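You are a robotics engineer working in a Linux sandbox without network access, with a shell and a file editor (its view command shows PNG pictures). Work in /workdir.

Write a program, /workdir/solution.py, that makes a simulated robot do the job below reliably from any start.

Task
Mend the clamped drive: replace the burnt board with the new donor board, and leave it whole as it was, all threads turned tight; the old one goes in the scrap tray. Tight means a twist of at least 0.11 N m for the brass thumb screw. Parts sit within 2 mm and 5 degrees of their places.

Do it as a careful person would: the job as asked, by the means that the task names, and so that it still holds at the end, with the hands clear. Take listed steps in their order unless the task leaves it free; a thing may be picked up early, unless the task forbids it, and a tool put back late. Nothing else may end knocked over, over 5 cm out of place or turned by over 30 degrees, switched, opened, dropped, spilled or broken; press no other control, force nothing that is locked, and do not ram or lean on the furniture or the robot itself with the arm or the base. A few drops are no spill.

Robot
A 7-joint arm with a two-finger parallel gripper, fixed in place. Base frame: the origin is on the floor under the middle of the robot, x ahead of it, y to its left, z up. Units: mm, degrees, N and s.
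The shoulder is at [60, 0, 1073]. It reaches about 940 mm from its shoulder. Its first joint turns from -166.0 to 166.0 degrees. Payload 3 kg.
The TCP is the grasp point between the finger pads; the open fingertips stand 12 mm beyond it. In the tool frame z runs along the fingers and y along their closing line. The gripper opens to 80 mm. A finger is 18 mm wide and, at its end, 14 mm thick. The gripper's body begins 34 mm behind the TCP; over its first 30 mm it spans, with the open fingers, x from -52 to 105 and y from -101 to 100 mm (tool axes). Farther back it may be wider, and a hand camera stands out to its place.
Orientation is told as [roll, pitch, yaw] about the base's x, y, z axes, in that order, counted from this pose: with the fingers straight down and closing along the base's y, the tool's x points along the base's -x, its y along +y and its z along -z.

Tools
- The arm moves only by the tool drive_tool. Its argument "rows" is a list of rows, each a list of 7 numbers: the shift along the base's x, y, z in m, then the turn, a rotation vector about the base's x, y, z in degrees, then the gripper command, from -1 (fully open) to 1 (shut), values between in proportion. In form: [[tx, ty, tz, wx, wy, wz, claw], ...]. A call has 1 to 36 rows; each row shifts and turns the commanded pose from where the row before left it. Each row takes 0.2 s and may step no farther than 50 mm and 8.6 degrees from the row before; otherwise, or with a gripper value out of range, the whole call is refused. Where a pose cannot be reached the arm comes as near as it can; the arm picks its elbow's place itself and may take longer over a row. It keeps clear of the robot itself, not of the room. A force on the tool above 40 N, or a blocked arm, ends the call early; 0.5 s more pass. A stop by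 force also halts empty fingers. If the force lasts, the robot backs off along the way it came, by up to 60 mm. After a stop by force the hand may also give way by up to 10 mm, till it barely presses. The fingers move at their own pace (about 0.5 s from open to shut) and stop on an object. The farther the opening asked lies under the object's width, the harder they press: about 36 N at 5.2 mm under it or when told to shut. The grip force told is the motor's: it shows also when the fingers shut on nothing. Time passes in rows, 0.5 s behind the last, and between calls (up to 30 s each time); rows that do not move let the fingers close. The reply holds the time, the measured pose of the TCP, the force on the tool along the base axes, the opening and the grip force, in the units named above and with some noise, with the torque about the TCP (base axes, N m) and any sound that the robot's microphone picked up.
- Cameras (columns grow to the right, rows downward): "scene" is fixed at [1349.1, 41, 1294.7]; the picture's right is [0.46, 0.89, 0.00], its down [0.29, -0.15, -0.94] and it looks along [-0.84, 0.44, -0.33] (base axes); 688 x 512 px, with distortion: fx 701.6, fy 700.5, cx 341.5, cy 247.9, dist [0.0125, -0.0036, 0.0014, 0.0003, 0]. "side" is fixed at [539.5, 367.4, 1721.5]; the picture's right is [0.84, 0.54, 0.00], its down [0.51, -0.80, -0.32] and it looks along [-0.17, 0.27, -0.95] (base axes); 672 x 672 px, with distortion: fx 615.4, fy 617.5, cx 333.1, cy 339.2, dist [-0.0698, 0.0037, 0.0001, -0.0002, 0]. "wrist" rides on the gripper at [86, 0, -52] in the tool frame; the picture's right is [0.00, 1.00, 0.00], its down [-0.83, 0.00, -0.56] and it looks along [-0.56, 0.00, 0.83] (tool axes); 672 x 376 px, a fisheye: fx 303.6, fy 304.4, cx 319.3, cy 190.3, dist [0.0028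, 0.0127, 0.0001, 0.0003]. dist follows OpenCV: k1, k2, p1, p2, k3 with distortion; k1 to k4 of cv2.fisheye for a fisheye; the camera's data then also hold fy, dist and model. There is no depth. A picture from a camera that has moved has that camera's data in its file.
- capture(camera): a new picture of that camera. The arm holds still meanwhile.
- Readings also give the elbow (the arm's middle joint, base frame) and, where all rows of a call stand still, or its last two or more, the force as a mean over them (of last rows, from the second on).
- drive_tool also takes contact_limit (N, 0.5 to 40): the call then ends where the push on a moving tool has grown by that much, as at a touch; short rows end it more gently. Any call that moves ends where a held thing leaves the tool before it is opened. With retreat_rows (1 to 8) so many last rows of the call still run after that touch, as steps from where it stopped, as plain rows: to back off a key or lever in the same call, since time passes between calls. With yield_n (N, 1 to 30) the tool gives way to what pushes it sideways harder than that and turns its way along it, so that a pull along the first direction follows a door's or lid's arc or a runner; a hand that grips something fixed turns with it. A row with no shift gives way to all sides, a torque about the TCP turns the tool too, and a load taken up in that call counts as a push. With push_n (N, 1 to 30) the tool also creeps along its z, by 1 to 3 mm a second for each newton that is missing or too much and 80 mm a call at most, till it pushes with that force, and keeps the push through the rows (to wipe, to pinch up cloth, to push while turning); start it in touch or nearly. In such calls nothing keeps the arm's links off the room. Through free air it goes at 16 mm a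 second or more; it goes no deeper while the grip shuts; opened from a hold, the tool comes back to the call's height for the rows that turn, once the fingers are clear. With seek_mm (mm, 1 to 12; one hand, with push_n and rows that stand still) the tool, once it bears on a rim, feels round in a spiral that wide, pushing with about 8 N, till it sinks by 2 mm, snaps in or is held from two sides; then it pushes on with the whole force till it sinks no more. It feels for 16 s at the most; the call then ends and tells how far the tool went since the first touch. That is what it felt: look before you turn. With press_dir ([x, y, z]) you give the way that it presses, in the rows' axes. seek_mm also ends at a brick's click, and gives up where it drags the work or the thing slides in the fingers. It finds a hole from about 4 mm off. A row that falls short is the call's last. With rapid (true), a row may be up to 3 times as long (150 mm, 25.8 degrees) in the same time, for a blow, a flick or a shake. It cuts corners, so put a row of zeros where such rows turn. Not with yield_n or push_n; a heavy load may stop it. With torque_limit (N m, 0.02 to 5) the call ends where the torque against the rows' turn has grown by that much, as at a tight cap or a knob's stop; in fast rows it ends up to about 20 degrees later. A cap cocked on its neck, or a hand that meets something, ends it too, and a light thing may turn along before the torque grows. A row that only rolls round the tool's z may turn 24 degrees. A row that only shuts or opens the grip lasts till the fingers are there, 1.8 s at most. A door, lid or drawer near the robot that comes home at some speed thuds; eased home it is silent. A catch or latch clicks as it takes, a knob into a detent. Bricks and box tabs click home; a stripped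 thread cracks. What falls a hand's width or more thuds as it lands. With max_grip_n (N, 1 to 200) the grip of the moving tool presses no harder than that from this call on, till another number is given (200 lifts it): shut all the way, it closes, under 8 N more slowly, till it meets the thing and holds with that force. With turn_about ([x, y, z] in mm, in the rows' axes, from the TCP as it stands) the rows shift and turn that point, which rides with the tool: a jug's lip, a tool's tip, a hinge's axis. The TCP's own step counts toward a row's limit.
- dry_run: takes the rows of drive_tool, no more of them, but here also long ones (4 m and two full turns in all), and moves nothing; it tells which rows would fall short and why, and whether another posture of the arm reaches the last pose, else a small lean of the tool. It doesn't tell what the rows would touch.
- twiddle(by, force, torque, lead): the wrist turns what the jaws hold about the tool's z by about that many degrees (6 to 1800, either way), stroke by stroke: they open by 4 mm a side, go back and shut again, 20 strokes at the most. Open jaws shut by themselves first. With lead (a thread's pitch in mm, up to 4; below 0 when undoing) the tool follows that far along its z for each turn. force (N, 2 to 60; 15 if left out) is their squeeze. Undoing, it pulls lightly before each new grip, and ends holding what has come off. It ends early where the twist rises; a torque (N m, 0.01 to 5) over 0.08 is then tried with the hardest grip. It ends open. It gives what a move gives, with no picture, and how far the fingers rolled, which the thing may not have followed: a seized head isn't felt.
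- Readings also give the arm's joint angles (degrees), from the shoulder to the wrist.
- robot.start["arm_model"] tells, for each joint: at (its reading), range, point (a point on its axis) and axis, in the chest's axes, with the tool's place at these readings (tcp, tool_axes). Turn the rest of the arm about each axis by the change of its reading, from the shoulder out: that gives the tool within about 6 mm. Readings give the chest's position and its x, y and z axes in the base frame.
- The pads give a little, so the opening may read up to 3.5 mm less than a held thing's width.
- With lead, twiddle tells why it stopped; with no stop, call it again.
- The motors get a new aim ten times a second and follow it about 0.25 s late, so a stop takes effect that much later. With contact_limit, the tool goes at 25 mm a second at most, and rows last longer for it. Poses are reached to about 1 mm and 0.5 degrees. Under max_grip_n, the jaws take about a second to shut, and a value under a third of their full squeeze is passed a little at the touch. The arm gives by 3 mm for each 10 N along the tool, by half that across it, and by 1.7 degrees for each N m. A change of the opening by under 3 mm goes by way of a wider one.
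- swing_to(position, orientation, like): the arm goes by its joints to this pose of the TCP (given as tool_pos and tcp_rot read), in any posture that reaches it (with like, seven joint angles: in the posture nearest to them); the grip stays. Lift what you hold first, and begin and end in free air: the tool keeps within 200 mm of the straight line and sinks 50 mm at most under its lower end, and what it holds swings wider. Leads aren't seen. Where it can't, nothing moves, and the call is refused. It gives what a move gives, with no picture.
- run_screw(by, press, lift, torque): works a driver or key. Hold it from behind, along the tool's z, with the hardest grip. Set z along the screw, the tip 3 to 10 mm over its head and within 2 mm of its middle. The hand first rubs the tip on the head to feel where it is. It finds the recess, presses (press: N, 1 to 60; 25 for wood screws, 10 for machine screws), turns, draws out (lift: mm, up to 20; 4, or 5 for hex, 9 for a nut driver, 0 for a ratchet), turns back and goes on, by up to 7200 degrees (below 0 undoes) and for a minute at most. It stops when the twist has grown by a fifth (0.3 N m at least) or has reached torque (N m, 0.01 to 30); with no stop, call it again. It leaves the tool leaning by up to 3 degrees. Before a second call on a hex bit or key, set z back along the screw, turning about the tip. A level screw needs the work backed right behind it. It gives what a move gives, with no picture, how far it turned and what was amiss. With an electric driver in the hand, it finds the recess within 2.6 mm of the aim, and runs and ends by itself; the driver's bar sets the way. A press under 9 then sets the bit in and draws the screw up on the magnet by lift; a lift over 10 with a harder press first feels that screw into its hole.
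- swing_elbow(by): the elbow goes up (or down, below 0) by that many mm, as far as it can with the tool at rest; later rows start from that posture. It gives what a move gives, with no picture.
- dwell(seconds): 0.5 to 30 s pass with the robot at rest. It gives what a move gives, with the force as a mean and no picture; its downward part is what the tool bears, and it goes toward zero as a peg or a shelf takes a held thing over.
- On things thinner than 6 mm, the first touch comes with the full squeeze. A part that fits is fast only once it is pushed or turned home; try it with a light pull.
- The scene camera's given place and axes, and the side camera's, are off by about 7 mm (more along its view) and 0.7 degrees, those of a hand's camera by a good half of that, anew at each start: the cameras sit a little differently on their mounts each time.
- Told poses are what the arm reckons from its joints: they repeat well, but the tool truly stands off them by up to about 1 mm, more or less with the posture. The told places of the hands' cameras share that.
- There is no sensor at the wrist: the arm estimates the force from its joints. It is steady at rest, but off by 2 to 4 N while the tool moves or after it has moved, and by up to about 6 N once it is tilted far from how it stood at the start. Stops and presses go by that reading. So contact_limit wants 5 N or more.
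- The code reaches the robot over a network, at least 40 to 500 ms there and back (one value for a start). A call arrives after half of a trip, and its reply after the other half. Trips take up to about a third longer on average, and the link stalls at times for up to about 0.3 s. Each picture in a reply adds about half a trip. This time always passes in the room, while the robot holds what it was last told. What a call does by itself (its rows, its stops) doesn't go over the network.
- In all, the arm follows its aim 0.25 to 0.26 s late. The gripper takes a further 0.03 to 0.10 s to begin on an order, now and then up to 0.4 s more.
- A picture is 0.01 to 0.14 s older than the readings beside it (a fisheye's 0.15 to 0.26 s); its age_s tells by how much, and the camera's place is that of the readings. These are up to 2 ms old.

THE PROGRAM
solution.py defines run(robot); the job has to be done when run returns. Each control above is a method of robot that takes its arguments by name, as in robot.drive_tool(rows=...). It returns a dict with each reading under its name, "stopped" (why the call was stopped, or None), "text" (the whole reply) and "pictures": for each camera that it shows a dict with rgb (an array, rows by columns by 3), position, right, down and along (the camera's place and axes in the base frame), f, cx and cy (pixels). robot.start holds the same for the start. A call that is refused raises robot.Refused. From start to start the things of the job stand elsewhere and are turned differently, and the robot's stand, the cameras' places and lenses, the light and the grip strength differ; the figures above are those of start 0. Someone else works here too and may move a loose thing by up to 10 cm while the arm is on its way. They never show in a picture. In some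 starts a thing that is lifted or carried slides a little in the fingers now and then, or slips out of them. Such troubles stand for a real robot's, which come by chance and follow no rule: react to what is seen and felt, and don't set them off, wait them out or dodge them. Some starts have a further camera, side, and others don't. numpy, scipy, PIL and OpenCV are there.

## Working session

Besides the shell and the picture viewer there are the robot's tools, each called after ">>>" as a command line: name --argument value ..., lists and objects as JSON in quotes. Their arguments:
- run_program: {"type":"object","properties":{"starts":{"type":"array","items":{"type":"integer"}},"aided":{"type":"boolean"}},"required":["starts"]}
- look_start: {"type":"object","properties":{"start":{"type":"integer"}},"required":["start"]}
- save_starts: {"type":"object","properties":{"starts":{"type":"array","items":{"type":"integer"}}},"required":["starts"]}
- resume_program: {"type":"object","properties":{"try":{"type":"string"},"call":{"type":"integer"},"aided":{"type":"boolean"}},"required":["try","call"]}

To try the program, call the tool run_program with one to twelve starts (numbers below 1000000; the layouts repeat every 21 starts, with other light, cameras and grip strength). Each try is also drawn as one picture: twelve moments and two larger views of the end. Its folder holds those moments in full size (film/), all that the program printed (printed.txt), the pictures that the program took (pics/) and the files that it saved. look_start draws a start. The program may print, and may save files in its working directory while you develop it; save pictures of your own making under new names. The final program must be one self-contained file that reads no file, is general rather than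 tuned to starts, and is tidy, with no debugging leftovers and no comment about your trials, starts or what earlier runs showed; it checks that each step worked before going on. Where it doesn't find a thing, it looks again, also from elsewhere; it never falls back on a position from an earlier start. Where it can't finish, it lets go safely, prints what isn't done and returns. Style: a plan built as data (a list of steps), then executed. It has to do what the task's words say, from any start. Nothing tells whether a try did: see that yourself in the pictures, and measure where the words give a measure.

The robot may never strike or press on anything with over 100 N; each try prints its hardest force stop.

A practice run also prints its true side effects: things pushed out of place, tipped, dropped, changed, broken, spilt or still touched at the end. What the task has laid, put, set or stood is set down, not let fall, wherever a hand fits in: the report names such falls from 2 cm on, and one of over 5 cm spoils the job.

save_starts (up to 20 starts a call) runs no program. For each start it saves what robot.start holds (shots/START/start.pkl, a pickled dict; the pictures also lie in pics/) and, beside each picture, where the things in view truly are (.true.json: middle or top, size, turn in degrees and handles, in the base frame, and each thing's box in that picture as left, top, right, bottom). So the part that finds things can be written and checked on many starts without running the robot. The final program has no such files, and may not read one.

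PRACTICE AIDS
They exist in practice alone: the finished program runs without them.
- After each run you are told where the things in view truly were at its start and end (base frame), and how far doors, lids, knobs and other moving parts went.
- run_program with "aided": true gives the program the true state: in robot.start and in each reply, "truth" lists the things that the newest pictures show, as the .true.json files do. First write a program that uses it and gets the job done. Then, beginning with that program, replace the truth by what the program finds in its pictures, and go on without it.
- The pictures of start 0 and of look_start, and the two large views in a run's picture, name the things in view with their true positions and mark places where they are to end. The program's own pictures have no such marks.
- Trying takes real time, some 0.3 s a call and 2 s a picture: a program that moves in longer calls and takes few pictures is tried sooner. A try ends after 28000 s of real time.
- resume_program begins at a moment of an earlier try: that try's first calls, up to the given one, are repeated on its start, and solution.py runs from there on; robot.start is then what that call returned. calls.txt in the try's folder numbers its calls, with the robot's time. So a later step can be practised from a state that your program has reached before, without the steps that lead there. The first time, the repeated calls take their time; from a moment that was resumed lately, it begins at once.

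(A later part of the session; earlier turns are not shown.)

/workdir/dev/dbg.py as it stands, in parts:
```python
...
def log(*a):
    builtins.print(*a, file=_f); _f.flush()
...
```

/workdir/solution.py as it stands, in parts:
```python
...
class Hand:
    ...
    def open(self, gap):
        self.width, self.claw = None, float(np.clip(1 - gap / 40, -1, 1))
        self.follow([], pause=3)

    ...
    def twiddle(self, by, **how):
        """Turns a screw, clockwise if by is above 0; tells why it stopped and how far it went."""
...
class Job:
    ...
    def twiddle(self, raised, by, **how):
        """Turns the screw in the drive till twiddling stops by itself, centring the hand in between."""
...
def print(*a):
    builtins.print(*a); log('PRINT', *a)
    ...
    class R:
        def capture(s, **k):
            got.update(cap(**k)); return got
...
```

```bash
cd /workdir/runs; for s in 0 3 7 8 10 12 15 16 17 18 19; do echo == $s; grep -E "HOLD|BRING|PRINT.*(caught|slipped)" 015_start$s/log.txt | sed -E 's/ at \[.*\] y.* true/ true/; s/^ +//' | cut -c1-125; done | head -130
```

```text
== 0
HOLD thumb screw True [-2.32  0.55 -3.88] [ 0.01 -2.56 -0.24] true [330.0, 487.0, 796.0] y-3 t3
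HOLD thumb screw True [-2.6   0.57 -3.7 ] [ 0.01 -2.59 -0.29] true [330.0, 489.0, 798.0] y-3 t1
HOLD thumb screw True [-3.12  0.57 -3.33] [ 0.   -2.19 -0.19] true [330.0, 489.0, 783.0] y-3 t1
BRING -0.22 true [331.0, 490.0, 773.0] y-2 t1
HOLD burnt board True [-0.15  0.69 -8.28] [-90.06   0.45   0.33] true [525.0, 540.0, 799.0] y0 t1
BRING 2.12 true [528.0, 539.0, 763.0] y0 t0
HOLD donor board True [-0.34  0.71 -6.83] [-90.08   0.43   0.09] true [395.0, 635.0, 804.0] y0 t0
HOLD donor board True [-0.41  0.7  -6.74] [-90.01   0.55   0.09] true [395.0, 635.0, 798.0] y0 t1
BRING 0.16 true [395.0, 635.0, 790.0] y0 t0
HOLD thumb screw True [ 0.04  0.58 -3.36] [-0.16 -0.34 -0.3 ] true [397.0, 632.0, 809.0] y-2 t0
HOLD thumb screw True [ 0.14  0.56 -3.42] [-0.16 -0.47 -0.3 ] true [397.0, 632.0, 804.0] y-2 t0
BRING -0.82 true [397.0, 633.0, 797.0] y-2 t0
== 3
HOLD thumb screw True [-0.32 -0.23 -2.52] [-0.    0.2  -0.02] true [379.0, 540.0, 797.0] y-2 t0
HOLD thumb screw True [-0.72 -0.22 -2.24] [-0.    0.61 -0.05] true [381.0, 539.0, 783.0] y-2 t1
BRING -0.24 true [380.0, 541.0, 773.0] y-2 t0
HOLD burnt board True [-0.44 -0.08 -7.65] [-89.94   0.28  -0.17] true [575.0, 590.0, 800.0] y0 t1
HOLD burnt board True [-0.42 -0.08 -7.67] [-89.92   0.3   -0.15] true [577.0, 589.0, 798.0] y0 t1
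BRING 3.13 true [576.0, 589.0, 764.0] y0 t1
HOLD donor board True [-0.13 -0.1  -8.23] [-90.21   0.42   0.08] true [445.0, 686.0, 804.0] y0 t0
HOLD donor board True [-0.13 -0.08 -8.22] [-90.19   0.49   0.08] true [445.0, 685.0, 798.0] y0 t1
BRING 0.18 true [445.0, 685.0, 791.0] y0 t1
HOLD thumb screw True [ 0.58 -0.25 -2.05] [0.13 0.2  0.5 ] true [447.0, 684.0, 809.0] y-2 t0
HOLD thumb screw True [ 0.78 -0.25 -2.16] [0.13 0.36 0.46] true [448.0, 681.0, 811.0] y-2 t0
HOLD thumb screw True [ 0.64 -0.24 -2.08] [0.13 0.14 0.43] true [447.0, 681.0, 804.0] y-2 t1
BRING -0.78 true [447.0, 683.0, 797.0] y-2 t0
PRINT Trying to turn the thumb screw in: the screw's thread hasn't caught.
PRINT Trying to turn the thumb screw in: it slipped out of the fingers.
== 7
HOLD thumb screw True [-0.5  -0.17 -3.43] [-0.   -1.91  0.09] true [330.0, 490.0, 796.0] y-2 t2
HOLD thumb screw True [-0.67 -0.17 -3.31] [-0.   -1.68  0.16] true [329.0, 491.0, 782.0] y-2 t1
BRING 0.11 true [331.0, 490.0, 773.0] y-2 t1
HOLD burnt board True [ 0.13 -0.01 -7.48] [-90.31   0.16   0.04] true [525.0, 540.0, 799.0] y0 t0
BRING 2.47 true [526.0, 540.0, 763.0] y0 t1
HOLD donor board True [ 0.65  0.02 -8.75] [-90.09   0.46   0.02] true [395.0, 635.0, 804.0] y0 t0
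HOLD donor board True [ 0.57 -0.02 -8.67] [-90.11   0.48   0.05] true [395.0, 635.0, 798.0] y0 t0
BRING 0.14 true [395.0, 635.0, 790.0] y0 t0
HOLD thumb screw True [ 0.77 -0.17 -2.85] [ 0.03  0.36 -0.04] true [396.0, 633.0, 810.0] y-2 t0
HOLD thumb screw True [ 1.03 -0.16 -3.01] [ 0.03  0.33 -0.14] true [398.0, 633.0, 804.0] y-2 t1
BRING -0.01 true [397.0, 633.0, 797.0] y-2 t0
== 8
HOLD thumb screw True [-0.46 -0.17 -2.34] [0.   0.07 0.03] true [330.0, 489.0, 796.0] y-2 t0
HOLD thumb screw True [-0.66 -0.16 -2.22] [0.   0.44 0.07] true [330.0, 490.0, 782.0] y-2 t0
BRING -0.22 true [330.0, 491.0, 773.0] y-2 t0
HOLD burnt board True [ 0.04 -0.05 -7.41] [-90.27   0.2    0.19] true [526.0, 540.0, 798.0] y0 t0
BRING 2.76 true [527.0, 539.0, 763.0] y0 t1
HOLD donor board True [-0.34 -0.06 -6.92] [-89.95   0.17   0.31] true [396.0, 635.0, 804.0] y0 t0
HOLD donor board True [-0.31 -0.06 -6.97] [-89.88   0.47   0.08] true [395.0, 634.0, 798.0] y0 t0
BRING 0.13 true [395.0, 635.0, 790.0] y0 t0
HOLD thumb screw True [-0.05 -0.15 -1.81] [-0.24  0.16  0.  ] true [398.0, 633.0, 810.0] y-2 t0
HOLD thumb screw True [ 0.01 -0.14 -1.84] [-0.24  0.3   0.15] true [397.0, 633.0, 805.0] y-2 t1
BRING -0.34 true [397.0, 633.0, 797.0] y-2 t0
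== 10
HOLD thumb screw True [-1.71 -0.29 -3.31] [-0.   -1.59  0.25] true [379.0, 489.0, 796.0] y-1 t2
HOLD thumb screw True [-2.05 -0.29 -3.08] [-0.   -1.39  0.29] true [381.0, 490.0, 783.0] y-1 t0
BRING -0.42 true [380.0, 491.0, 773.0] y-1 t1
PRINT Trying to lay the burnt board in the scrap tray: it slipped out of the fingers.
== 12
HOLD thumb screw True [-0.46 -0.37 -2.17] [0.   0.4  0.32] true [328.0, 540.0, 796.0] y-2 t0
HOLD thumb screw True [-0.59 -0.38 -2.1 ] [0.   0.75 0.33] true [330.0, 540.0, 782.0] y-2 t1
BRING 0.29 true [330.0, 540.0, 773.0] y-2 t0
HOLD burnt board True [-0.11 -0.2  -6.89] [-90.01   0.44   0.25] true [524.0, 588.0, 800.0] y0 t1
HOLD burnt board True [-0.1  -0.19 -6.89] [-90.     0.43   0.22] true [526.0, 590.0, 798.0] y0 t1
BRING 3.69 true [527.0, 589.0, 764.0] y0 t1
HOLD donor board True [-0.87 -0.23 -7.45] [-90.62   0.33   0.51] true [395.0, 684.0, 803.0] y0 t0
HOLD donor board True [-0.83 -0.24 -7.47] [-90.62   0.32   0.48] true [394.0, 686.0, 803.0] y0 t1
HOLD donor board True [-0.89 -0.23 -7.43] [-90.56   0.4    0.47] true [394.0, 686.0, 798.0] y0 t1
BRING 0.68 true [395.0, 685.0, 791.0] y0 t1
HOLD thumb screw True [ 0.78 -0.34 -2.51] [-0.02  0.55 -0.47] true [396.0, 683.0, 809.0] y-2 t1
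HOLD thumb screw True [ 0.76 -0.33 -2.49] [-0.02  0.47 -0.63] true [398.0, 682.0, 804.0] y-2 t1
BRING 0.11 true [397.0, 683.0, 797.0] y-4 t0
PRINT Trying to turn the thumb screw in: the screw's thread hasn't caught.
PRINT Trying to turn the thumb screw in: it slipped out of the fingers.
== 15
PRINT Trying to undo the thumb screw and stand it in its rest: it slipped out of the fingers.
HOLD thumb screw True [-0.59 -0.02 -3.16] [ 0.01 -2.49 -0.31] true [380.0, 440.0, 797.0] y-2 t3
HOLD thumb screw True [-1.1   0.01 -2.83] [ 0.   -2.03 -0.31] true [380.0, 440.0, 782.0] y-2 t1
BRING -0.09 true [380.0, 441.0, 773.0] y-2 t0
HOLD burnt board True [ 0.08  0.15 -8.49] [-90.19   0.47   0.18] true [575.0, 491.0, 799.0] y0 t1
BRING 1.50 true [576.0, 490.0, 762.0] y0 t0
HOLD donor board True [-0.27  0.11 -8.22] [-90.06   0.38   0.21] true [445.0, 585.0, 805.0] y0 t0
HOLD donor board True [-0.4   0.13 -8.11] [-89.99   0.38   0.12] true [445.0, 585.0, 798.0] y0 t0
BRING 0.19 true [445.0, 585.0, 790.0] y0 t0
HOLD thumb screw True [-0.21 -0.01 -3.18] [-0.22  0.15  0.14] true [448.0, 583.0, 809.0] y-1 t1
HOLD thumb screw True [-0.14 -0.05 -3.17] [-0.22  0.36  0.17] true [447.0, 583.0, 804.0] y-1 t0
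BRING -0.47 true [447.0, 583.0, 797.0] y-1 t0
== 16
HOLD thumb screw True [-0.26  0.16 -2.48] [0.   0.16 0.06] true [430.0, 490.0, 796.0] y-5 t0
HOLD thumb screw True [-0.46  0.16 -2.34] [0.   0.33 0.12] true [430.0, 490.0, 782.0] y-5 t0
BRING 0.26 true [430.0, 489.0, 773.0] y-5 t2
HOLD burnt board True [-0.72  0.23 -8.78] [-89.86  -1.47   0.13] true [625.0, 541.0, 799.0] y0 t2
BRING 2.10 true [627.0, 540.0, 763.0] y0 t1
HOLD donor board True [-0.18  0.22 -9.16] [-90.02   0.13   0.06] true [494.0, 636.0, 802.0] y0 t0
HOLD donor board True [-0.19  0.23 -9.16] [-90.     0.15   0.06] true [495.0, 635.0, 798.0] y0 t1
BRING 0.34 true [495.0, 635.0, 791.0] y0 t1
HOLD thumb screw True [ 0.72  0.18 -3.2 ] [-0.14  0.61 -0.15] true [498.0, 635.0, 810.0] y-5 t0
HOLD thumb screw True [ 0.76  0.17 -3.24] [-0.14  0.63 -0.11] true [497.0, 633.0, 804.0] y-5 t0
BRING -0.13 true [497.0, 633.0, 797.0] y-5 t0
== 17
HOLD thumb screw True [ 0.95 -0.04 -2.64] [-0.    0.1  -0.01] true [430.0, 490.0, 797.0] y-3 t0
HOLD thumb screw True [ 0.13 -0.09 -2.02] [-0.    0.5  -0.01] true [430.0, 490.0, 782.0] y-3 t0
BRING 0.18 true [430.0, 491.0, 773.0] y-3 t0
HOLD burnt board True [-0.56  0.08 -7.58] [-89.98   0.16   0.21] true [625.0, 540.0, 799.0] y0 t0
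BRING 2.85 true [627.0, 539.0, 764.0] y0 t0
HOLD donor board True [ 0.13  0.06 -7.92] [-90.09   0.65   0.42] true [495.0, 636.0, 803.0] y0 t0
HOLD donor board True [ 0.11  0.07 -7.89] [-90.01   0.66   0.33] true [495.0, 634.0, 799.0] y0 t0
BRING 0.31 true [495.0, 635.0, 791.0] y0 t1
HOLD thumb screw True [ 1.01 -0.05 -2.58] [-0.07  0.06 -0.04] true [496.0, 633.0, 809.0] y-3 t0
HOLD thumb screw True [ 1.32 -0.09 -2.8 ] [-0.07 -0.09  0.05] true [497.0, 632.0, 804.0] y-3 t1
BRING -0.60 true [497.0, 633.0, 797.0] y-3 t0
PRINT Trying to tighten the thumb screw: it slipped out of the fingers.
== 18
HOLD thumb screw True [ 0.06 -0.6  -2.1 ] [0.   0.09 0.19] true [430.0, 490.0, 797.0] y-2 t0
HOLD thumb screw True [-0.04 -0.58 -2.11] [0.   0.65 0.26] true [430.0, 490.0, 783.0] y-2 t0
BRING -0.11 true [430.0, 490.0, 773.0] y-2 t1
HOLD burnt board True [ 0.56 -0.45 -7.1 ] [-90.02   0.02   0.13] true [625.0, 540.0, 799.0] y0 t1
BRING 3.27 true [627.0, 540.0, 764.0] y0 t1
HOLD donor board True [-0.35 -0.46 -7.27] [-90.29   0.39   0.16] true [495.0, 635.0, 805.0] y0 t0
HOLD donor board True [-0.34 -0.45 -7.28] [-90.27   0.44   0.08] true [496.0, 634.0, 798.0] y1 t1
BRING 0.53 true [495.0, 635.0, 791.0] y0 t1
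HOLD thumb screw True [ 1.64 -0.59 -1.57] [0.2  0.43 0.15] true [496.0, 634.0, 809.0] y-2 t0
HOLD thumb screw True [ 1.89 -0.59 -1.71] [0.2  0.26 0.21] true [497.0, 633.0, 804.0] y-2 t1
BRING -0.40 true [497.0, 633.0, 797.0] y-2 t0
PRINT Trying to tighten the thumb screw: it slipped out of the fingers.
== 19
HOLD thumb screw True [-1.29 -0.33 -3.33] [-0.   -2.09  0.06] true [431.0, 487.0, 796.0] y-3 t2
HOLD thumb screw True [-1.48 -0.34 -3.16] [-0.   -1.68  0.07] true [430.0, 490.0, 797.0] y-3 t0
HOLD thumb screw True [-1.88 -0.32 -2.93] [-0.   -1.61  0.33] true [430.0, 490.0, 782.0] y-3 t1
BRING 0.13 true [430.0, 490.0, 773.0] y-3 t1
```

```bash
cd /workdir/runs; for s in 12 19; do echo == $s; awk '/===== turn/{f=1} f' 015_start$s/log.txt | sed -n 8,42p| cut -c1-200; done
```

```text
== 12
 95 drive move<travel<travel<approach<take_screw<refit_screw t239 [396.4, 682.2, 831.7] [0.0, 0.3, 89.4] g 33.4 F [0.5, -0.1, -0.2] Mz -0.1  
 96 drive move<travel<travel<approach<take_screw<refit_screw t240 [330.3, 538.8, 835.1] [-0.2, 0.0, 89.4] g 33.4 F [1.2, 0.9, 1.4] Mz -0.09  
 97 LOOK look<approach<take_screw<refit_screw
      SEES thumb screw True q0.91 [329.65 539.25 773.39] y89.3 t0.3 true [330.0, 540.0, 773.0] y-2 t0 0.0s
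 98 drive move<travel<approach<take_screw<refit_screw t242 [329.2, 539.8, 807.5] [0.0, -0.1, 89.4] g 33.4 F [0.2, -0.5, 1.9] Mz 0.08  
 99 LOOK look<approach<take_screw<refit_screw
      SEES thumb screw True q0.84 [330.08 539.35 773.39] y89.3 t0.3 true [330.0, 540.0, 773.0] y-2 t0 0.0s
100 drive move<take_screw<refit_screw t243 [330.3, 539.8, 797.3] [-0.1, -0.1, 89.4] g 33.4 F [-0.2, 0.0, 2.3] Mz 0.06  
101 drive move<take_screw<refit_screw t244 [330.6, 540.0, 787.6] [-0.1, -0.1, 89.4] g 33.4 F [0.1, -0.3, 2.6] Mz 0.16  
102 drive grip<take<take_screw<refit_screw t246 [330.0, 539.0, 787.5] [-0.1, -0.1, 89.4] g 16.7 F [0.1, -0.3, 1.5] Mz 0.08  
103 drive move<take<take_screw<refit_screw t248 [329.8, 539.3, 795.5] [-0.1, -0.1, 89.4] g 16.7 F [-0.8, 0.0, 0.0] Mz -0.02  
104 drive move<travel<travel<bring<start_screw<refit_screw t249 [330.0, 539.3, 822.3] [0.3, 0.1, 89.4] g 16.7 F [-0.1, 0.5, 1.1] Mz -0.03  
105 drive move<travel<travel<bring<start_screw<refit_screw t250 [396.1, 682.3, 823.2] [0.0, -0.1, 89.5] g 16.7 F [0.0, 0.2, 0.8] Mz 0.09  
106 LOOK look<bring<start_screw<refit_screw
      HOLD thumb screw True [ 0.78 -0.34 -2.51] [-0.02  0.55 -0.47] at [396.54 682.99 808.7 ] y89.5 t0.6 true [396.0, 683.0, 809.0] y-2 t1
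      MARK_DRIVE [ 0.2  -0.44  0.  ]
107 drive move<travel<bring<start_screw<refit_screw t251 [397.3, 681.2, 818.3] [-0.1, -0.7, 89.4] g 16.7 F [-0.2, 0.2, 0.9] Mz 0.05  
108 LOOK look<bring<start_screw<refit_screw
      HOLD thumb screw True [ 0.76 -0.33 -2.49] [-0.02  0.47 -0.63] at [397.8  682.03 803.82] y89.4 t0.8 true [398.0, 682.0, 804.0] y-2 t1
      MARK_DRIVE [0.04 0.35 0.  ]
109 drive move<bring<start_screw<refit_screw t252 [396.0, 681.9, 816.9] [0.8, -0.2, 89.4] g 16.7 F [0.3, 0.7, 1.5] Mz 0.06  
110 drive move<feel<bring<start_screw<refit_screw t254 [397.0, 682.0, 812.1] [0.8, -0.5, 89.4] g 16.7 F [1.5, -0.6, 2.7] Mz 0.14 stopped in row 4: the force on the tool changed by as much as was aske 
111 drive move<feel<bring<start_screw<refit_screw t255 [397.0, 682.0, 812.1] [0.8, -0.5, 89.4] g 16.7 F [1.6, -0.5, 2.9] Mz 0.2 stopped in row 4: the force on the tool changed by as much as was aske 
      BRING 0.11 true [397.0, 683.0, 797.0] y-4 t0
112 drive start_screw<refit_screw t260 [396.2, 683.3, 812.0] [0.6, -0.3, -30.9] g 16.7 F [-2.4, -3.6, 5.4] Mz 0.04  
113 drive move<start_screw<refit_screw t262 [396.2, 683.3, 812.1] [0.6, -0.3, -30.8] g 16.7 F [-1.1, -1.8, -2.2] Mz 0.06  
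114 drive move<back_off<start_screw<refit_screw t264 [396.2, 683.3, 812.2] [0.2, -0.3, -30.7] g 16.6 F [-0.5, 0.8, -22.9] Mz 0.07  
PRINT Trying to turn the thumb screw in: the screw's thread hasn't caught.
115 drive move<travel<travel<bring<start_screw<refit_screw t265 [398.8, 688.5, 844.8] [1.8, -0.2, -30.7] g 0.0 F [-0.3, 0.4, 1.3] Mz -0.01 stopped in row 2: the held thing left the tool; the commanded
PRINT Trying to turn the thumb screw in: it slipped out of the fingers.
116 drive open<ready<screw_height<refit_screw t266 [398.7, 688.6, 844.0] [1.9, -0.2, -30.7] g 34.0 F [0.0, 0.6, 1.6] Mz -0.01  
117 drive move<travel<travel<screw_height<refit_screw t270 [397.4, 681.9, 830.9] [-0.2, -0.1, 89.5] g 34.0 F [0.4, 1.3, 1.7] Mz 0.01  
118 drive move<travel<travel<screw_height<refit_screw t271 [396.2, 682.1, 828.8] [-0.2, -0.1, 89.4] g 34.0 F [0.4, 1.1, 2.0] Mz -0.04  
119 LOOK look<screw_height<refit_screw
      MARK_DRIVE [-0.18  0.43  0.  ]
== 19
 92 drive move<travel<travel<approach<take_screw<refit_screw t245 [499.1, 632.8, 832.0] [0.3, 0.0, 89.9] g 34.3 F [-0.2, -1.5, 0.1] Mz -0.33  
 93 drive move<travel<travel<approach<take_screw<refit_screw t247 [431.2, 489.6, 835.9] [0.0, -0.1, 90.0] g 34.3 F [1.1, -1.1, 0.2] Mz -0.12  
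 94 LOOK look<approach<take_screw<refit_screw
      SEES thumb screw True q0.94 [431.27 490.57 773.73] y90.0 t0.1 true [430.0, 490.0, 773.0] y-3 t0 0.0s
 95 drive move<travel<approach<take_screw<refit_screw t248 [431.8, 490.9, 807.7] [0.0, -0.1, 90.5] g 34.3 F [0.2, 0.0, 0.3] Mz -0.06  
 96 LOOK look<approach<take_screw<refit_screw
      SEES thumb screw True q0.88 [431.28 489.96 773.73] y90.0 t0.1 true [430.0, 490.0, 773.0] y-3 t0 0.0s
 97 drive move<take_screw<refit_screw t249 [431.0, 490.0, 797.6] [0.0, -0.1, 90.0] g 34.3 F [-0.3, 0.1, 0.6] Mz -0.07  
 98 drive move<take_screw<refit_screw t251 [431.0, 489.8, 787.4] [0.0, -0.1, 90.0] g 34.3 F [-0.5, -0.8, 0.5] Mz -0.1  
 99 drive grip<take<take_screw<refit_screw t253 [431.0, 489.7, 787.3] [0.0, -0.1, 90.0] g 16.8 F [0.0, -0.8, 0.3] Mz -0.05  
100 drive move<take<take_screw<refit_screw t254 [431.2, 490.0, 795.9] [0.0, -0.1, 90.0] g 16.8 F [0.9, -0.5, -0.6] Mz -0.09  
101 drive move<travel<travel<bring<start_screw<refit_screw t255 [431.1, 489.7, 821.7] [0.0, -0.1, 90.0] g 16.8 F [-0.1, -0.8, -1.4] Mz -0.17  
102 drive move<travel<travel<bring<start_screw<refit_screw t257 [498.6, 633.1, 823.7] [-0.3, 0.2, 90.0] g 16.8 F [0.0, -1.5, -0.1] Mz 0.11  
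103 LOOK look<bring<start_screw<refit_screw
      HOLD thumb screw True [ 0.87 -0.34 -1.92] [ 0.15  0.41 -0.14] at [499.04 633.83 809.78] y90.1 t0.8 true [497.0, 633.0, 809.0] y-3 t0
      MARK_DRIVE [-0.41  0.48  0.  ]
104 drive move<travel<bring<start_screw<refit_screw t258 [497.7, 632.1, 818.3] [0.0, -0.5, 90.0] g 16.8 F [1.3, -1.0, -0.6] Mz -0.03  
105 LOOK look<bring<start_screw<refit_screw
      HOLD thumb screw True [ 1.05 -0.31 -2.04] [ 0.15  0.57 -0.31] at [498.07 633.15 804.27] y90.1 t0.3 true [497.0, 632.0, 804.0] y-3 t0
      MARK_DRIVE [-0.46  0.37  0.  ]
106 drive move<bring<start_screw<refit_screw t259 [498.2, 631.9, 817.0] [0.4, -0.7, 90.0] g 16.8 F [1.1, -0.5, -1.1] Mz 0.11  
107 drive move<feel<bring<start_screw<refit_screw t261 [498.5, 632.0, 812.1] [0.4, -0.7, 90.0] g 16.8 F [-0.9, -0.4, 0.5] Mz -0.08 stopped in row 4: the force on the tool changed by as much as was ask
108 drive move<feel<bring<start_screw<refit_screw t262 [498.5, 632.1, 812.1] [0.4, -0.7, 90.0] g 16.8 F [0.1, -0.1, 0.7] Mz -0.04 stopped in row 4: the force on the tool changed by as much as was aske
      BRING 0.07 true [497.0, 633.0, 797.0] y-3 t0
109 drive start_screw<refit_screw t267 [498.3, 632.5, 811.9] [0.5, -0.4, -30.3] g 16.8 F [-0.2, -4.7, 4.3] Mz 0.0  
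110 drive move<start_screw<refit_screw t269 [498.3, 632.5, 811.9] [0.5, -0.5, -30.2] g 16.8 F [1.8, -2.7, -3.3] Mz -0.07  
111 drive move<back_off<start_screw<refit_screw t270 [498.3, 632.5, 812.0] [0.2, -0.5, -30.2] g 16.8 F [6.4, 5.0, -17.5] Mz 0.01  
PRINT Trying to turn the thumb screw in: the screw's thread hasn't caught.
112 drive move<travel<travel<bring<start_screw<refit_screw t271 [497.9, 632.6, 819.1] [0.1, -0.5, -30.2] g 16.4 F [7.4, 7.3, -24.8] Mz -0.14  
113 drive move<travel<travel<bring<start_screw<refit_screw t273 [497.5, 635.7, 840.2] [1.0, -0.8, -3.5] g 0.0 F [0.5, -0.8, 0.7] Mz -0.23 stopped in row 5: the held thing left the tool; the commanded 
PRINT Trying to turn the thumb screw in: it slipped out of the fingers.
114 drive open<ready<screw_height<refit_screw t274 [498.1, 636.0, 839.2] [1.0, -0.8, -3.5] g 33.9 F [-0.1, -0.9, -0.3] Mz -0.13  
115 drive move<travel<travel<screw_height<refit_screw t277 [499.0, 631.6, 832.5] [-0.1, -0.1, 90.3] g 33.9 F [0.1, -0.3, 1.5] Mz -0.14  
116 drive move<travel<travel<screw_height<refit_screw t278 [498.4, 632.8, 829.1] [0.1, 0.3, 90.2] g 33.9 F [0.0, -2.1, 0.9] Mz -0.14  
117 LOOK look<screw_height<refit_screw
```

```bash
cd /workdir/runs; for s in 0 3 7 8 12 15 16 17 18 19; do echo == $s $(grep -m1 GRIPF 015_start$s/log.txt); awk '/===== turn/{f=1} /===== tighten/{f=0} f' 015_start$s/log.txt | grep -E "^ *[0-9]+ twidd|SCREW_HEIGHT" | tail -2 | sed -E 's/twiddle<[a-z_<]*//' | cut -c1-200; done; grep -rh "twidd" 01[01]_*/printed.txt 01[01]_*/log.txt 2>/dev/null | sed -E 's/.*Mz//' | cut -c1-200 | sort | uniq -c | sort -rn | head -8; grep -rhoE "(it|the) (twist|is tight|fingers slip)[^']*" 0*/*.txt | sort | uniq -c | sort -rn | head
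```

```text
== 0 GRIPF 36.0
115 twidd  t389 [397.1, 633.2, 808.2] [0.3, 0.6, 98.8] g 27.9 F [0.5, -0.3, 1.2] Mz -0.06 the twist at the wrist rose to the torque asked for 645.0
      SCREW_HEIGHT -0.17345774477473697 true [397.0, 633.0, 795.0] y-25 t0
== 3 GRIPF 37.1
123 twidd  t397 [447.0, 682.7, 807.5] [0.0, 0.2, 135.4] g 27.8 F [-1.2, 2.2, 2.1] Mz -0.01 the twist at the wrist rose to the torque asked for 675.0
      SCREW_HEIGHT -0.5132446456542539 true [447.0, 683.0, 795.0] y-21 t0
== 7 GRIPF 46.7
113 twidd  t382 [396.9, 633.3, 808.7] [-0.7, 0.2, 76.2] g 27.8 F [-0.4, 0.9, -1.5] Mz -0.03 the twist at the wrist rose to the torque asked for 605.0
      SCREW_HEIGHT -0.1539398681560442 true [397.0, 633.0, 795.0] y-25 t0
== 8 GRIPF 44.0
113 twidd  t367 [397.1, 632.3, 808.7] [0.0, -0.1, 76.8] g 27.6 F [-1.0, 0.3, 0.5] Mz 0.31 the twist at the wrist rose to the torque asked for 605.0
      SCREW_HEIGHT -0.3067130206446791 true [397.0, 633.0, 795.0] y-25 t0
== 12 GRIPF 38.8
125 twidd  t442 [397.3, 683.2, 808.3] [0.0, -0.4, 110.5] g 28.1 F [0.6, 1.2, 0.9] Mz 0.04 the twist at the wrist rose to the torque asked for 566.0
      SCREW_HEIGHT -0.13756039857742053 true [397.0, 683.0, 795.0] y-38 t0
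== 15 GRIPF 36.0
126 twidd  t400 [446.5, 583.4, 809.4] [0.0, -0.2, 167.8] g 27.7 F [0.1, 0.2, 0.2] Mz -0.04 the twist at the wrist rose to the torque asked for 623.0
      SCREW_HEIGHT -0.22170221781505006 true [447.0, 583.0, 795.0] y-30 t0
== 16 GRIPF 41.1
113 twidd  t390 [497.6, 633.1, 808.2] [-0.5, -0.6, 80.7] g 27.7 F [-0.6, 0.2, 0.5] Mz -0.08 the twist at the wrist rose to the torque asked for 605.0
      SCREW_HEIGHT -0.4308028934390222 true [497.0, 633.0, 795.0] y-29 t0
== 17 GRIPF 50.0
113 twidd  t400 [496.8, 632.6, 807.0] [-0.1, -0.1, 57.3] g 27.6 F [-1.5, -0.1, -0.5] Mz -0.21 the twist at the wrist rose to the torque asked for 628.0
      SCREW_HEIGHT -0.3451581459667068 true [497.0, 633.0, 795.0] y-26 t0
== 18 GRIPF 39.9
114 twidd  t378 [497.2, 632.8, 808.5] [0.0, 0.1, 76.7] g 27.7 F [0.6, -0.4, 0.4] Mz -0.03 the twist at the wrist rose to the torque asked for 605.0
      SCREW_HEIGHT -0.23687955702621366 true [497.0, 633.0, 795.0] y-28 t0
== 19 GRIPF 41.6
121 twidd  t392 [498.6, 632.5, 810.3] [-0.1, 0.7, 122.5] g 27.6 F [0.5, -1.2, -0.6] Mz 0.09 the twist at the wrist rose to the torque asked for 683.0
      SCREW_HEIGHT 0.06345361455748844 true [497.0, 633.0, 795.0] y-27 t0
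     14 the twist at the wrist rose to the torque asked for
     13 the twist at the wrist rose to the torque asked for pics []
      5 the twist at the wrist rose to the torque asked for 605.0
      2 the twist at the wrist rose to the torque asked for 623.0
      1 the twist at the wrist rose to the torque asked for 683.0
      1 the twist at the wrist rose to the torque asked for 675.0
      1 the twist at the wrist rose to the torque asked for 645.0
      1 the twist at the wrist rose to the torque asked for 628.0
      1 the twist at the wrist rose to the torque asked for 566.0
```

```bash
cd /workdir/runs; grep -n twiddle 015_start17/calls.txt 015_start0/calls.txt; cd ../dev; cat > e10.py <<'E'
import numpy as np
def yaw(robot):
    r = robot.capture(camera='wrist')
    return [(t['centre'], t['yaw']) for t in r.get('truth', []) if t['name'] == 'brass thumb screw' and 'centre' in t]
def run(robot):
    print(yaw(robot))
    for tq in (0.06, 0.09, 0.11, 0.13, 0.15, 0.15, 0.18, 0.22, 0.3, 0.5, 1.0):
        r = robot.twiddle(by=900 if tq < 0.07 else 120, force=20, torque=tq, lead=0.7)
        print(tq, r['stopped'], r.get('fingers rolled'), yaw(robot), [k for k in r if k.startswith('sound')], r['text'][-200:] if tq > 0.4 else '')
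E
cp e10.py ../solution.py
```

```text
015_start17/calls.txt:22:22 97.4 s twiddle
015_start17/calls.txt:24:24 161.2 s twiddle
015_start17/calls.txt:26:26 171.2 s twiddle
015_start17/calls.txt:111:111 343.4 s twiddle
015_start17/calls.txt:113:113 400.2 s twiddle
015_start0/calls.txt:22:22 83.3 s twiddle
015_start0/calls.txt:24:24 142.7 s twiddle
015_start0/calls.txt:26:26 160.7 s twiddle
015_start0/calls.txt:113:113 334.4 s twiddle
015_start0/calls.txt:115:115 389.4 s twiddle
```

>>> resume_program --try "015_start17" --call 112 --aided true

```text
start 17: the program ran to its end; ended at 570 s after 23 calls; force stops 0; side effects: none; picture: runs/016_start17/film.png
truly, at the start (base frame, mm): donor board middle [313.0, 498.0, 770.0], turned -2.0 degrees; brass thumb screw middle [497.0, 633.0, 795.0], turned 0.0 degrees; burnt board middle [495.0, 635.0, 790.0], turned 0.0 degrees; scrap tray top [627.0, 540.0, 756.0], turned 0.0 degrees; blue corner bumper middle [30.0, 506.0, 758.0], turned 4.0 degrees; blue corner bumper middle [-20.0, 500.0, 758.0], turned 95.0 degrees; ribbed case lid middle [105.0, 635.0, 758.0], turned 12.0 degrees; board rest middle [313.0, 498.0, 759.0], turned -2.0 degrees; blue corner bumper middle [-70.0, 506.0, 758.0], turned -84.0 degrees; lower case half middle [-45.0, 620.0, 758.0], turned 0.0 degrees; screw rest middle [430.0, 490.0, 759.0], turned 0.0 degrees
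truly, at the end (base frame, mm): donor board middle [495.0, 635.0, 790.0], turned 0.0 degrees; brass thumb screw middle [497.0, 633.0, 795.0], turned -37.0 degrees; burnt board middle [627.0, 540.0, 760.0], turned 0.0 degrees; scrap tray top [627.0, 541.0, 756.0], turned 0.0 degrees; screw rest middle [430.0, 490.0, 759.0], turned 0.0 degrees; scrap tray middle [627.0, 541.0, 763.0], turned 0.0 degrees; board rest middle [313.0, 498.0, 759.0], turned -2.0 degrees; leaflet middle [459.0, 934.0, 883.0], turned 2.0 degrees; yellow cloth middle [783.0, 565.0, 768.0], its own corners [[864.0, 545.0, 757.0], [805.0, 510.0, 751.0], [718.0, 481.0, 757.0], [787.0, 695.0, 751.0]], 35% lying open; ribbed case lid middle [105.0, 635.0, 758.0], turned 12.0 degrees
[([497.0, 633.0, 796.0], -123.0)]
0.06 the twist at the wrist rose to the torque asked for 589.0 [([497.0, 633.0, 795.0], -13.0)] [] 
0.09 the twist at the wrist rose to the torque asked for 2.0 [([497.0, 633.0, 795.0], -16.0)] [] 
0.11 the twist at the wrist rose to the torque asked for 23.0 [([497.0, 633.0, 795.0], -18.0)] [] 
0.13 None 120.0 [([497.0, 633.0, 795.0], -24.0)] [] 
0.15 None 120.0 [([497.0, 633.0, 795.0], -27.0)] [] 
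0.15 None 120.0 [([497.0, 633.0, 795.0], -29.0)] [] 
0.18 None 120.0 [([497.0, 633.0, 795.0], -31.0)] [] 
0.22 None 120.0 [([497.0, 633.0, 795.0], -33.0)] [] 
0.3 None 120.0 [([497.0, 633.0, 795.0], -36.0)] [] 
0.5 None 120.0 [([497.0, 633.0, 795.0], -37.0)] [] , 60.6, 1.4, 62.8, -1.1, 57.0, 63.0]
elbow: [242.1, 258.0, 1156.0]
chest position: [-0.0, -0.0, 1073.0]
chest axes: [[1.0, 0.0, 0.0], [0.0, 1.0, 0.0], [0.0, 0.0, 1.0]]
fingers rolled: 120.0
strokes: 2
1.0 None 120.0 [([497.0, 633.0, 795.0], -37.0)] [] , 60.3, 1.4, 63.4, -1.3, 56.3, 63.0]
elbow: [241.9, 258.0, 1157.9]
chest position: [-0.0, -0.0, 1073.0]
chest axes: [[1.0, 0.0, 0.0], [0.0, 1.0, 0.0], [0.0, 0.0, 1.0]]
fingers rolled: 120.0
strokes: 2
```

>>> resume_program --try "015_start0" --call 114 --aided true

```text
start 0: the program ran to its end; ended at 581 s after 23 calls; force stops 0; side effects: none; picture: runs/017_start0/film.png
truly, at the start (base frame, mm): donor board middle [203.0, 577.0, 770.0], turned -8.0 degrees; brass thumb screw middle [397.0, 633.0, 795.0], turned 0.0 degrees; burnt board middle [395.0, 635.0, 790.0], turned 0.0 degrees; scrap tray top [527.0, 540.0, 756.0], turned 0.0 degrees; screw rest middle [330.0, 490.0, 759.0], turned 0.0 degrees; board rest middle [203.0, 577.0, 759.0], turned -8.0 degrees; scrap tray middle [527.0, 540.0, 763.0], turned 0.0 degrees
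truly, at the end (base frame, mm): donor board middle [395.0, 635.0, 790.0], turned 0.0 degrees; brass thumb screw middle [397.0, 633.0, 795.0], turned -38.0 degrees; burnt board middle [527.0, 540.0, 760.0], turned 0.0 degrees; scrap tray top [527.0, 540.0, 756.0], turned 0.0 degrees; scrap tray middle [527.0, 540.0, 763.0], turned 0.0 degrees; screw rest middle [330.0, 490.0, 759.0], turned 0.0 degrees; board rest middle [203.0, 577.0, 759.0], turned -8.0 degrees; yellow cloth middle [683.0, 564.0, 768.0], its own corners [[765.0, 545.0, 757.0], [706.0, 509.0, 751.0], [618.0, 481.0, 757.0], [687.0, 695.0, 751.0]], 35% lying open; leaflet middle [307.0, 956.0, 883.0], turned -6.0 degrees; ribbed case lid middle [5.0, 635.0, 758.0], turned 12.0 degrees
[([397.0, 633.0, 796.0], -122.0)]
0.06 None 440.0 [([397.0, 633.0, 795.0], 159.0)] [] 
0.09 None 120.0 [([397.0, 633.0, 795.0], 39.0)] [] 
0.11 the twist at the wrist rose to the torque asked for 42.0 [([397.0, 633.0, 795.0], -21.0)] [] 
0.13 None 120.0 [([397.0, 633.0, 795.0], -26.0)] [] 
0.15 None 120.0 [([397.0, 633.0, 795.0], -28.0)] [] 
0.15 the twist at the wrist rose to the torque asked for 2.0 [([397.0, 633.0, 795.0], -27.0)] [] 
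0.18 None 120.0 [([397.0, 633.0, 795.0], -30.0)] [] 
0.22 None 120.0 [([397.0, 633.0, 795.0], -33.0)] [] 
0.3 None 120.0 [([397.0, 633.0, 795.0], -35.0)] [] 
0.5 None 120.0 [([397.0, 633.0, 795.0], -36.0)] [] 0.2, 48.8, 1.8, 84.5, 0.0, 46.5, 78.9]
elbow: [203.0, 254.9, 1219.1]
chest position: [0.1, 0.0, 1073.0]
chest axes: [[1.0, 0.0, 0.0], [0.0, 1.0, 0.0], [0.0, 0.0, 1.0]]
fingers rolled: 120.0
strokes: 2
1.0 None 120.0 [([397.0, 633.0, 795.0], -38.0)] [] 0.0, 48.7, 2.0, 84.8, 0.0, 45.9, 78.6]
elbow: [204.0, 253.9, 1220.2]
chest position: [0.1, 0.0, 1073.0]
chest axes: [[1.0, 0.0, 0.0], [0.0, 1.0, 0.0], [0.0, 0.0, 1.0]]
fingers rolled: 120.0
strokes: 2
```

```bash
cd /workdir/dev; cat > e11.py <<'E'
import numpy as np
from scipy.spatial.transform import Rotation as R
def run(robot):
    rng = np.random.default_rng(1)
    r = robot.start; cmd = np.array(r['tool_pos'], float); Rc = R.from_euler('xyz', r['tcp_rot'], degrees=True)
    f = open('log.txt', 'w')
    def go(d, n, pause=1, tag='', w=(0, 0, 0)):
        nonlocal cmd, Rc
        d = np.array(d, float); w = np.array(w, float)
        r = robot.drive_tool(rows=[[*(d / n / 1000), *(w / n), 0.0]] * n + [[0, 0, 0, 0, 0, 0, 0.0]] * pause); cmd = cmd + d; Rc = R.from_rotvec(w, degrees=True) * Rc
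        e = (R.from_euler('xyz', r['tcp_rot'], degrees=True) * Rc.inv()).as_rotvec(degrees=True)
        print(tag, *np.round(d, 2), *np.round(np.array(r['tool_pos']) - cmd, 2), *np.round(e, 2), r['stopped'], file=f); f.flush()
    go(np.array([450, 600, 900]) - cmd, 25, tag='far', w=(0, 0, 90 - r['tcp_rot'][2]))
    for tag, size, n, pause in (('a10', 10, 1, 1), ('b3', 3, 1, 1), ('c1', 1, 1, 1), ('slow', 4, 6, 1), ('wait', 4, 1, 8)):
        for k in range(14):
            go(rng.normal(size=3) * size * 0.6 + (np.array([450, 600, 900]) - cmd) * 0.3, n, pause, tag)
    for k in range(10): go((0, 0, -6), 1, 1, 'down')
    for k in range(10): go((0, 0, 6), 3, 1, 'up')
    for k in range(6): go((0, 0, 0), 1, 1, 'still')
E
cp e11.py ../solution.py
```

```text
(no output)
```

>>> run_program --starts '[3,12]' --aided true

```text
start 3: the program ran to its end; ended at 141 s after 97 calls; force stops 0; side effects: none; picture: runs/018_start3/film.png
truly, at the start (base frame, mm): donor board middle [243.0, 624.0, 770.0], turned -15.0 degrees; brass thumb screw middle [447.0, 683.0, 795.0], turned 0.0 degrees; burnt board middle [445.0, 685.0, 790.0], turned 0.0 degrees; scrap tray top [577.0, 590.0, 756.0], turned 0.0 degrees; blue corner bumper middle [-70.0, 550.0, 758.0], turned 95.0 degrees; blue corner bumper middle [-20.0, 556.0, 758.0], turned 4.0 degrees; blue corner bumper middle [-120.0, 556.0, 758.0], turned -84.0 degrees; lower case half middle [-95.0, 670.0, 758.0], turned 0.0 degrees; ribbed case lid middle [55.0, 685.0, 758.0], turned 12.0 degrees; green bridge board middle [-242.0, 665.0, 770.0], turned 0.0 degrees; parts board middle [-243.0, 685.0, 761.0], turned 0.0 degrees; small bare drive middle [-243.0, 735.0, 770.0], turned 0.0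 degrees; board rest middle [243.0, 624.0, 759.0], turned -15.0 degrees
truly, at the end (base frame, mm): donor board middle [243.0, 624.0, 770.0], turned -15.0 degrees; brass thumb screw middle [447.0, 683.0, 795.0], turned 0.0 degrees; burnt board middle [445.0, 685.0, 790.0], turned 0.0 degrees; scrap tray top [577.0, 590.0, 756.0], turned 0.0 degrees; screw rest middle [380.0, 540.0, 759.0], turned 0.0 degrees; scrap tray middle [577.0, 590.0, 763.0], turned 0.0 degrees; board rest middle [243.0, 624.0, 759.0], turned -15.0 degrees; yellow cloth middle [733.0, 614.0, 768.0], its own corners [[815.0, 595.0, 757.0], [756.0, 559.0, 751.0], [668.0, 531.0, 757.0], [737.0, 745.0, 751.0]], 35% lying open; leaflet middle [355.0, 995.0, 883.0], turned 0.0 degrees; ribbed case lid middle [55.0, 685.0, 758.0], turned 12.0 degrees

start 12: the program ran to its end; ended at 135 s after 97 calls; force stops 0; side effects: none; picture: runs/018_start12/film.png
truly, at the start (base frame, mm): donor board middle [170.0, 609.0, 770.0], turned 2.0 degrees; brass thumb screw middle [397.0, 683.0, 795.0], turned 0.0 degrees; burnt board middle [395.0, 685.0, 790.0], turned 0.0 degrees; scrap tray top [527.0, 590.0, 756.0], turned 0.0 degrees; screw rest middle [330.0, 540.0, 759.0], turned 0.0 degrees; scrap tray middle [527.0, 590.0, 763.0], turned 0.0 degrees; board rest middle [170.0, 609.0, 759.0], turned 2.0 degrees
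truly, at the end (base frame, mm): donor board middle [170.0, 609.0, 770.0], turned 2.0 degrees; brass thumb screw middle [397.0, 683.0, 795.0], turned 0.0 degrees; burnt board middle [395.0, 685.0, 790.0], turned 0.0 degrees; scrap tray top [527.0, 590.0, 756.0], turned 0.0 degrees; scrap tray middle [527.0, 590.0, 763.0], turned 0.0 degrees; screw rest middle [330.0, 540.0, 759.0], turned 0.0 degrees; yellow cloth middle [683.0, 615.0, 768.0], its own corners [[764.0, 595.0, 757.0], [705.0, 560.0, 751.0], [618.0, 531.0, 757.0], [687.0, 745.0, 751.0]], 35% lying open; board rest middle [170.0, 609.0, 759.0], turned 2.0 degrees; leaflet middle [322.0, 1018.0, 883.0], turned 5.0 degrees
```

```bash
cd /workdir/runs; python - <<'E'
import numpy as np,glob
np.set_printoptions(precision=2,suppress=True,linewidth=160)
for f in sorted(glob.glob('018_*/log.txt')):
    L=[l.split() for l in open(f)]; T=np.array([l[0] for l in L]); A=np.array([l[1:10] for l in L],float)
    print(f)
    for t in dict.fromkeys(T):
        a=A[T==t]; e=a[:,3:6]
        ac=[np.corrcoef(e[1:,k],e[:-1,k])[0,1] for k in range(3)] if len(a)>3 else 0
        print(t,'mean',a[:,3:].mean(0),'sd',a[:,3:].std(0),'ac',np.round(ac,1))
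E
grep -E "^(c1|down|still)" 018_start12/log.txt
```

```text
018_start12/log.txt
far mean [ 0.6 -0.7 -0.8 -0.1  0.1 -0.3] sd [0. 0. 0. 0. 0. 0.] ac 0
a10 mean [ 0.69 -0.24 -0.43 -0.1   0.12  0.2 ] sd [0.31 0.19 0.33 0.   0.04 0.  ] ac [-0.3 -0.1  0.2]
b3 mean [ 0.75 -0.59 -0.46 -0.1   0.1   0.2 ] sd [0.29 0.3  0.27 0.   0.   0.  ] ac [ 0.1 -0.  -0.6]
c1 mean [ 0.71 -0.47 -0.37 -0.1   0.1   0.2 ] sd [0.34 0.29 0.25 0.   0.   0.  ] ac [-0.3 -0.5 -0.3]
slow mean [ 0.3  -0.62 -0.49 -0.1   0.1   0.2 ] sd [0.41 0.35 0.27 0.   0.   0.  ] ac [ 0.2  0.  -0.1]
wait mean [ 0.09 -0.87 -0.5  -0.1   0.1   0.2 ] sd [0.28 0.23 0.29 0.   0.   0.  ] ac [-0.3 -0.2 -0.4]
down mean [ 0.49 -1.08 -0.26 -0.1   0.1   0.2 ] sd [0.1  0.17 0.27 0.   0.   0.  ] ac [-0.   0.2 -0.4]
up mean [ 0.17 -1.28 -0.37 -0.1   0.1   0.2 ] sd [0.26 0.17 0.13 0.   0.   0.  ] ac [0.8 0.8 0.3]
still mean [-0.2  -1.59 -0.39 -0.1   0.1   0.2 ] sd [0.   0.   0.04 0.   0.   0.  ] ac [nan nan nan]
018_start3/log.txt
far mean [-0.9  0.3 -0.8 -0.1  0.2 -0.2] sd [0. 0. 0. 0. 0. 0.] ac 0
a10 mean [-1.38  0.36 -0.22 -0.06  0.1  -0.2 ] sd [0.34 0.18 0.39 0.05 0.09 0.  ] ac [ 0.4  0.1 -0.1]
b3 mean [-1.3   0.37 -0.45  0.    0.   -0.2 ] sd [0.3  0.29 0.31 0.   0.   0.  ] ac [-0.2 -0.3  0.2]
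c1 mean [-1.33  0.2  -0.26  0.    0.   -0.2 ] sd [0.33 0.25 0.21 0.   0.   0.  ] ac [ 0.4 -0.4 -0.5]
slow mean [-1.53  0.12 -0.16  0.    0.   -0.2 ] sd [0.32 0.4  0.28 0.   0.   0.  ] ac [0.5 0.4 0.2]
wait mean [-1.81 -0.32 -0.3   0.    0.   -0.2 ] sd [0.25 0.34 0.28 0.   0.   0.  ] ac [-0.1  0.3  0. ]
down mean [-1.78 -0.43 -0.2   0.    0.   -0.2 ] sd [0.21 0.26 0.26 0.   0.   0.  ] ac [ 0.3  0.5 -0.2]
up mean [-1.57 -0.49 -0.37  0.    0.   -0.2 ] sd [0.21 0.17 0.2  0.   0.   0.  ] ac [ 0.3 -0.1  0.1]
still mean [-1.8  -0.79 -0.27  0.    0.   -0.2 ] sd [0. 0. 0. 0. 0. 0.] ac [nan nan nan]
c1 0.37 1.23 0.58 0.3 -0.78 -0.48 -0.1 0.1 0.2 None
c1 -0.27 0.72 1.07 0.77 -0.1 -0.84 -0.1 0.1 0.2 None
c1 0.34 0.39 0.41 0.43 -0.5 -0.25 -0.1 0.1 0.2 None
c1 -0.45 0.75 -1.01 0.88 -0.25 -0.45 -0.1 0.1 0.2 None
c1 -0.24 -0.09 -0.21 1.22 -0.17 -0.14 -0.1 0.1 0.2 None
c1 0.12 -0.47 1.23 1.1 -0.8 -0.26 -0.1 0.1 0.2 None
c1 -0.19 0.46 1.07 0.1 0.04 -0.34 -0.1 0.1 0.2 None
c1 0.17 -0.6 -0.89 1.13 -0.76 -0.55 -0.1 0.1 0.2 None
c1 0.94 0.04 -0.13 0.19 -0.69 -0.32 -0.1 0.1 0.2 None
c1 -0.31 -0.02 0.84 0.59 -0.57 0.05 -0.1 0.1 0.2 None
c1 -0.28 0.11 -0.36 0.78 -0.78 -0.7 -0.1 0.1 0.2 None
c1 0.06 -0.55 0.58 0.71 -0.12 -0.18 -0.1 0.1 0.2 None
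c1 0.68 -0.68 -1.47 0.93 -0.74 -0.01 -0.1 0.1 0.2 None
c1 -0.07 1.97 -0.15 0.8 -0.41 -0.65 -0.1 0.1 0.2 None
down 0.0 0.0 -6.0 0.5 -1.39 0.03 -0.1 0.1 0.2 None
down 0.0 0.0 -6.0 0.7 -1.09 -0.67 -0.1 0.1 0.2 None
down 0.0 0.0 -6.0 0.5 -1.19 0.03 -0.1 0.1 0.2 None
down 0.0 0.0 -6.0 0.4 -1.19 -0.27 -0.1 0.1 0.2 None
down 0.0 0.0 -6.0 0.5 -1.19 -0.67 -0.1 0.1 0.2 None
down 0.0 0.0 -6.0 0.5 -0.89 -0.17 -0.1 0.1 0.2 None
down 0.0 0.0 -6.0 0.4 -1.19 -0.17 -0.1 0.1 0.2 None
down 0.0 0.0 -6.0 0.3 -0.89 0.03 -0.1 0.1 0.2 None
down 0.0 0.0 -6.0 0.6 -0.89 -0.17 -0.1 0.1 0.2 None
down 0.0 0.0 -6.0 0.5 -0.89 -0.57 -0.1 0.1 0.2 None
still 0.0 0.0 0.0 -0.2 -1.59 -0.47 -0.1 0.1 0.2 None
still 0.0 0.0 0.0 -0.2 -1.59 -0.37 -0.1 0.1 0.2 None
still 0.0 0.0 0.0 -0.2 -1.59 -0.37 -0.1 0.1 0.2 None
still 0.0 0.0 0.0 -0.2 -1.59 -0.37 -0.1 0.1 0.2 None
still 0.0 0.0 0.0 -0.2 -1.59 -0.37 -0.1 0.1 0.2 None
still 0.0 0.0 0.0 -0.2 -1.59 -0.37 -0.1 0.1 0.2 None
numpy/lib/_function_base_impl.py:3065: RuntimeWarning: invalid value encountered in divide
  c /= stddev[:, None]
numpy/lib/_function_base_impl.py:3066: RuntimeWarning: invalid value encountered in divide
  c /= stddev[None, :]
```

```bash
cd /workdir/dev; python - <<'E'
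s=open('e11.py').read()
a=s.index("    for tag, size")
s=s[:a]+'''    for tag, size, n, rot in (('r0', 4, 1, 0), ('r0.02', 4, 1, 0.02), ('r0.3', 4, 1, 0.3), ('r2', 4, 1, 2), ('big', 60, 4, 0), ('bigr', 60, 4, 0.3)):
        for k in range(16):
            go(rng.normal(size=3) * size * 0.6 * np.array([1, 1, 0.3]) + (np.array([450, 600, 900]) - cmd) * 0.5, n, 1, tag, rng.normal(size=3) * rot)
'''
open('e11.py','w').write(s)
E
cp e11.py ../solution.py
```

```text
(no output)
```

>>> run_program --starts '[12]' --aided true

```text
start 12: the program ran to its end; ended at 117 s after 97 calls; force stops 0; side effects: none; picture: runs/019_start12/film.png
truly, at the start (base frame, mm): donor board middle [170.0, 609.0, 770.0], turned 2.0 degrees; brass thumb screw middle [397.0, 683.0, 795.0], turned 0.0 degrees; burnt board middle [395.0, 685.0, 790.0], turned 0.0 degrees; scrap tray top [527.0, 590.0, 756.0], turned 0.0 degrees; screw rest middle [330.0, 540.0, 759.0], turned 0.0 degrees; scrap tray middle [527.0, 590.0, 763.0], turned 0.0 degrees; board rest middle [170.0, 609.0, 759.0], turned 2.0 degrees
truly, at the end (base frame, mm): donor board middle [170.0, 609.0, 770.0], turned 2.0 degrees; brass thumb screw middle [397.0, 683.0, 795.0], turned 0.0 degrees; burnt board middle [395.0, 685.0, 790.0], turned 0.0 degrees; scrap tray top [527.0, 590.0, 756.0], turned 0.0 degrees; scrap tray middle [527.0, 590.0, 763.0], turned 0.0 degrees; screw rest middle [330.0, 540.0, 759.0], turned 0.0 degrees; yellow cloth middle [683.0, 615.0, 768.0], its own corners [[764.0, 595.0, 757.0], [705.0, 560.0, 751.0], [618.0, 531.0, 757.0], [687.0, 745.0, 751.0]], 35% lying open; board rest middle [170.0, 609.0, 759.0], turned 2.0 degrees; leaflet middle [322.0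, 1018.0, 883.0], turned 5.0 degrees
```

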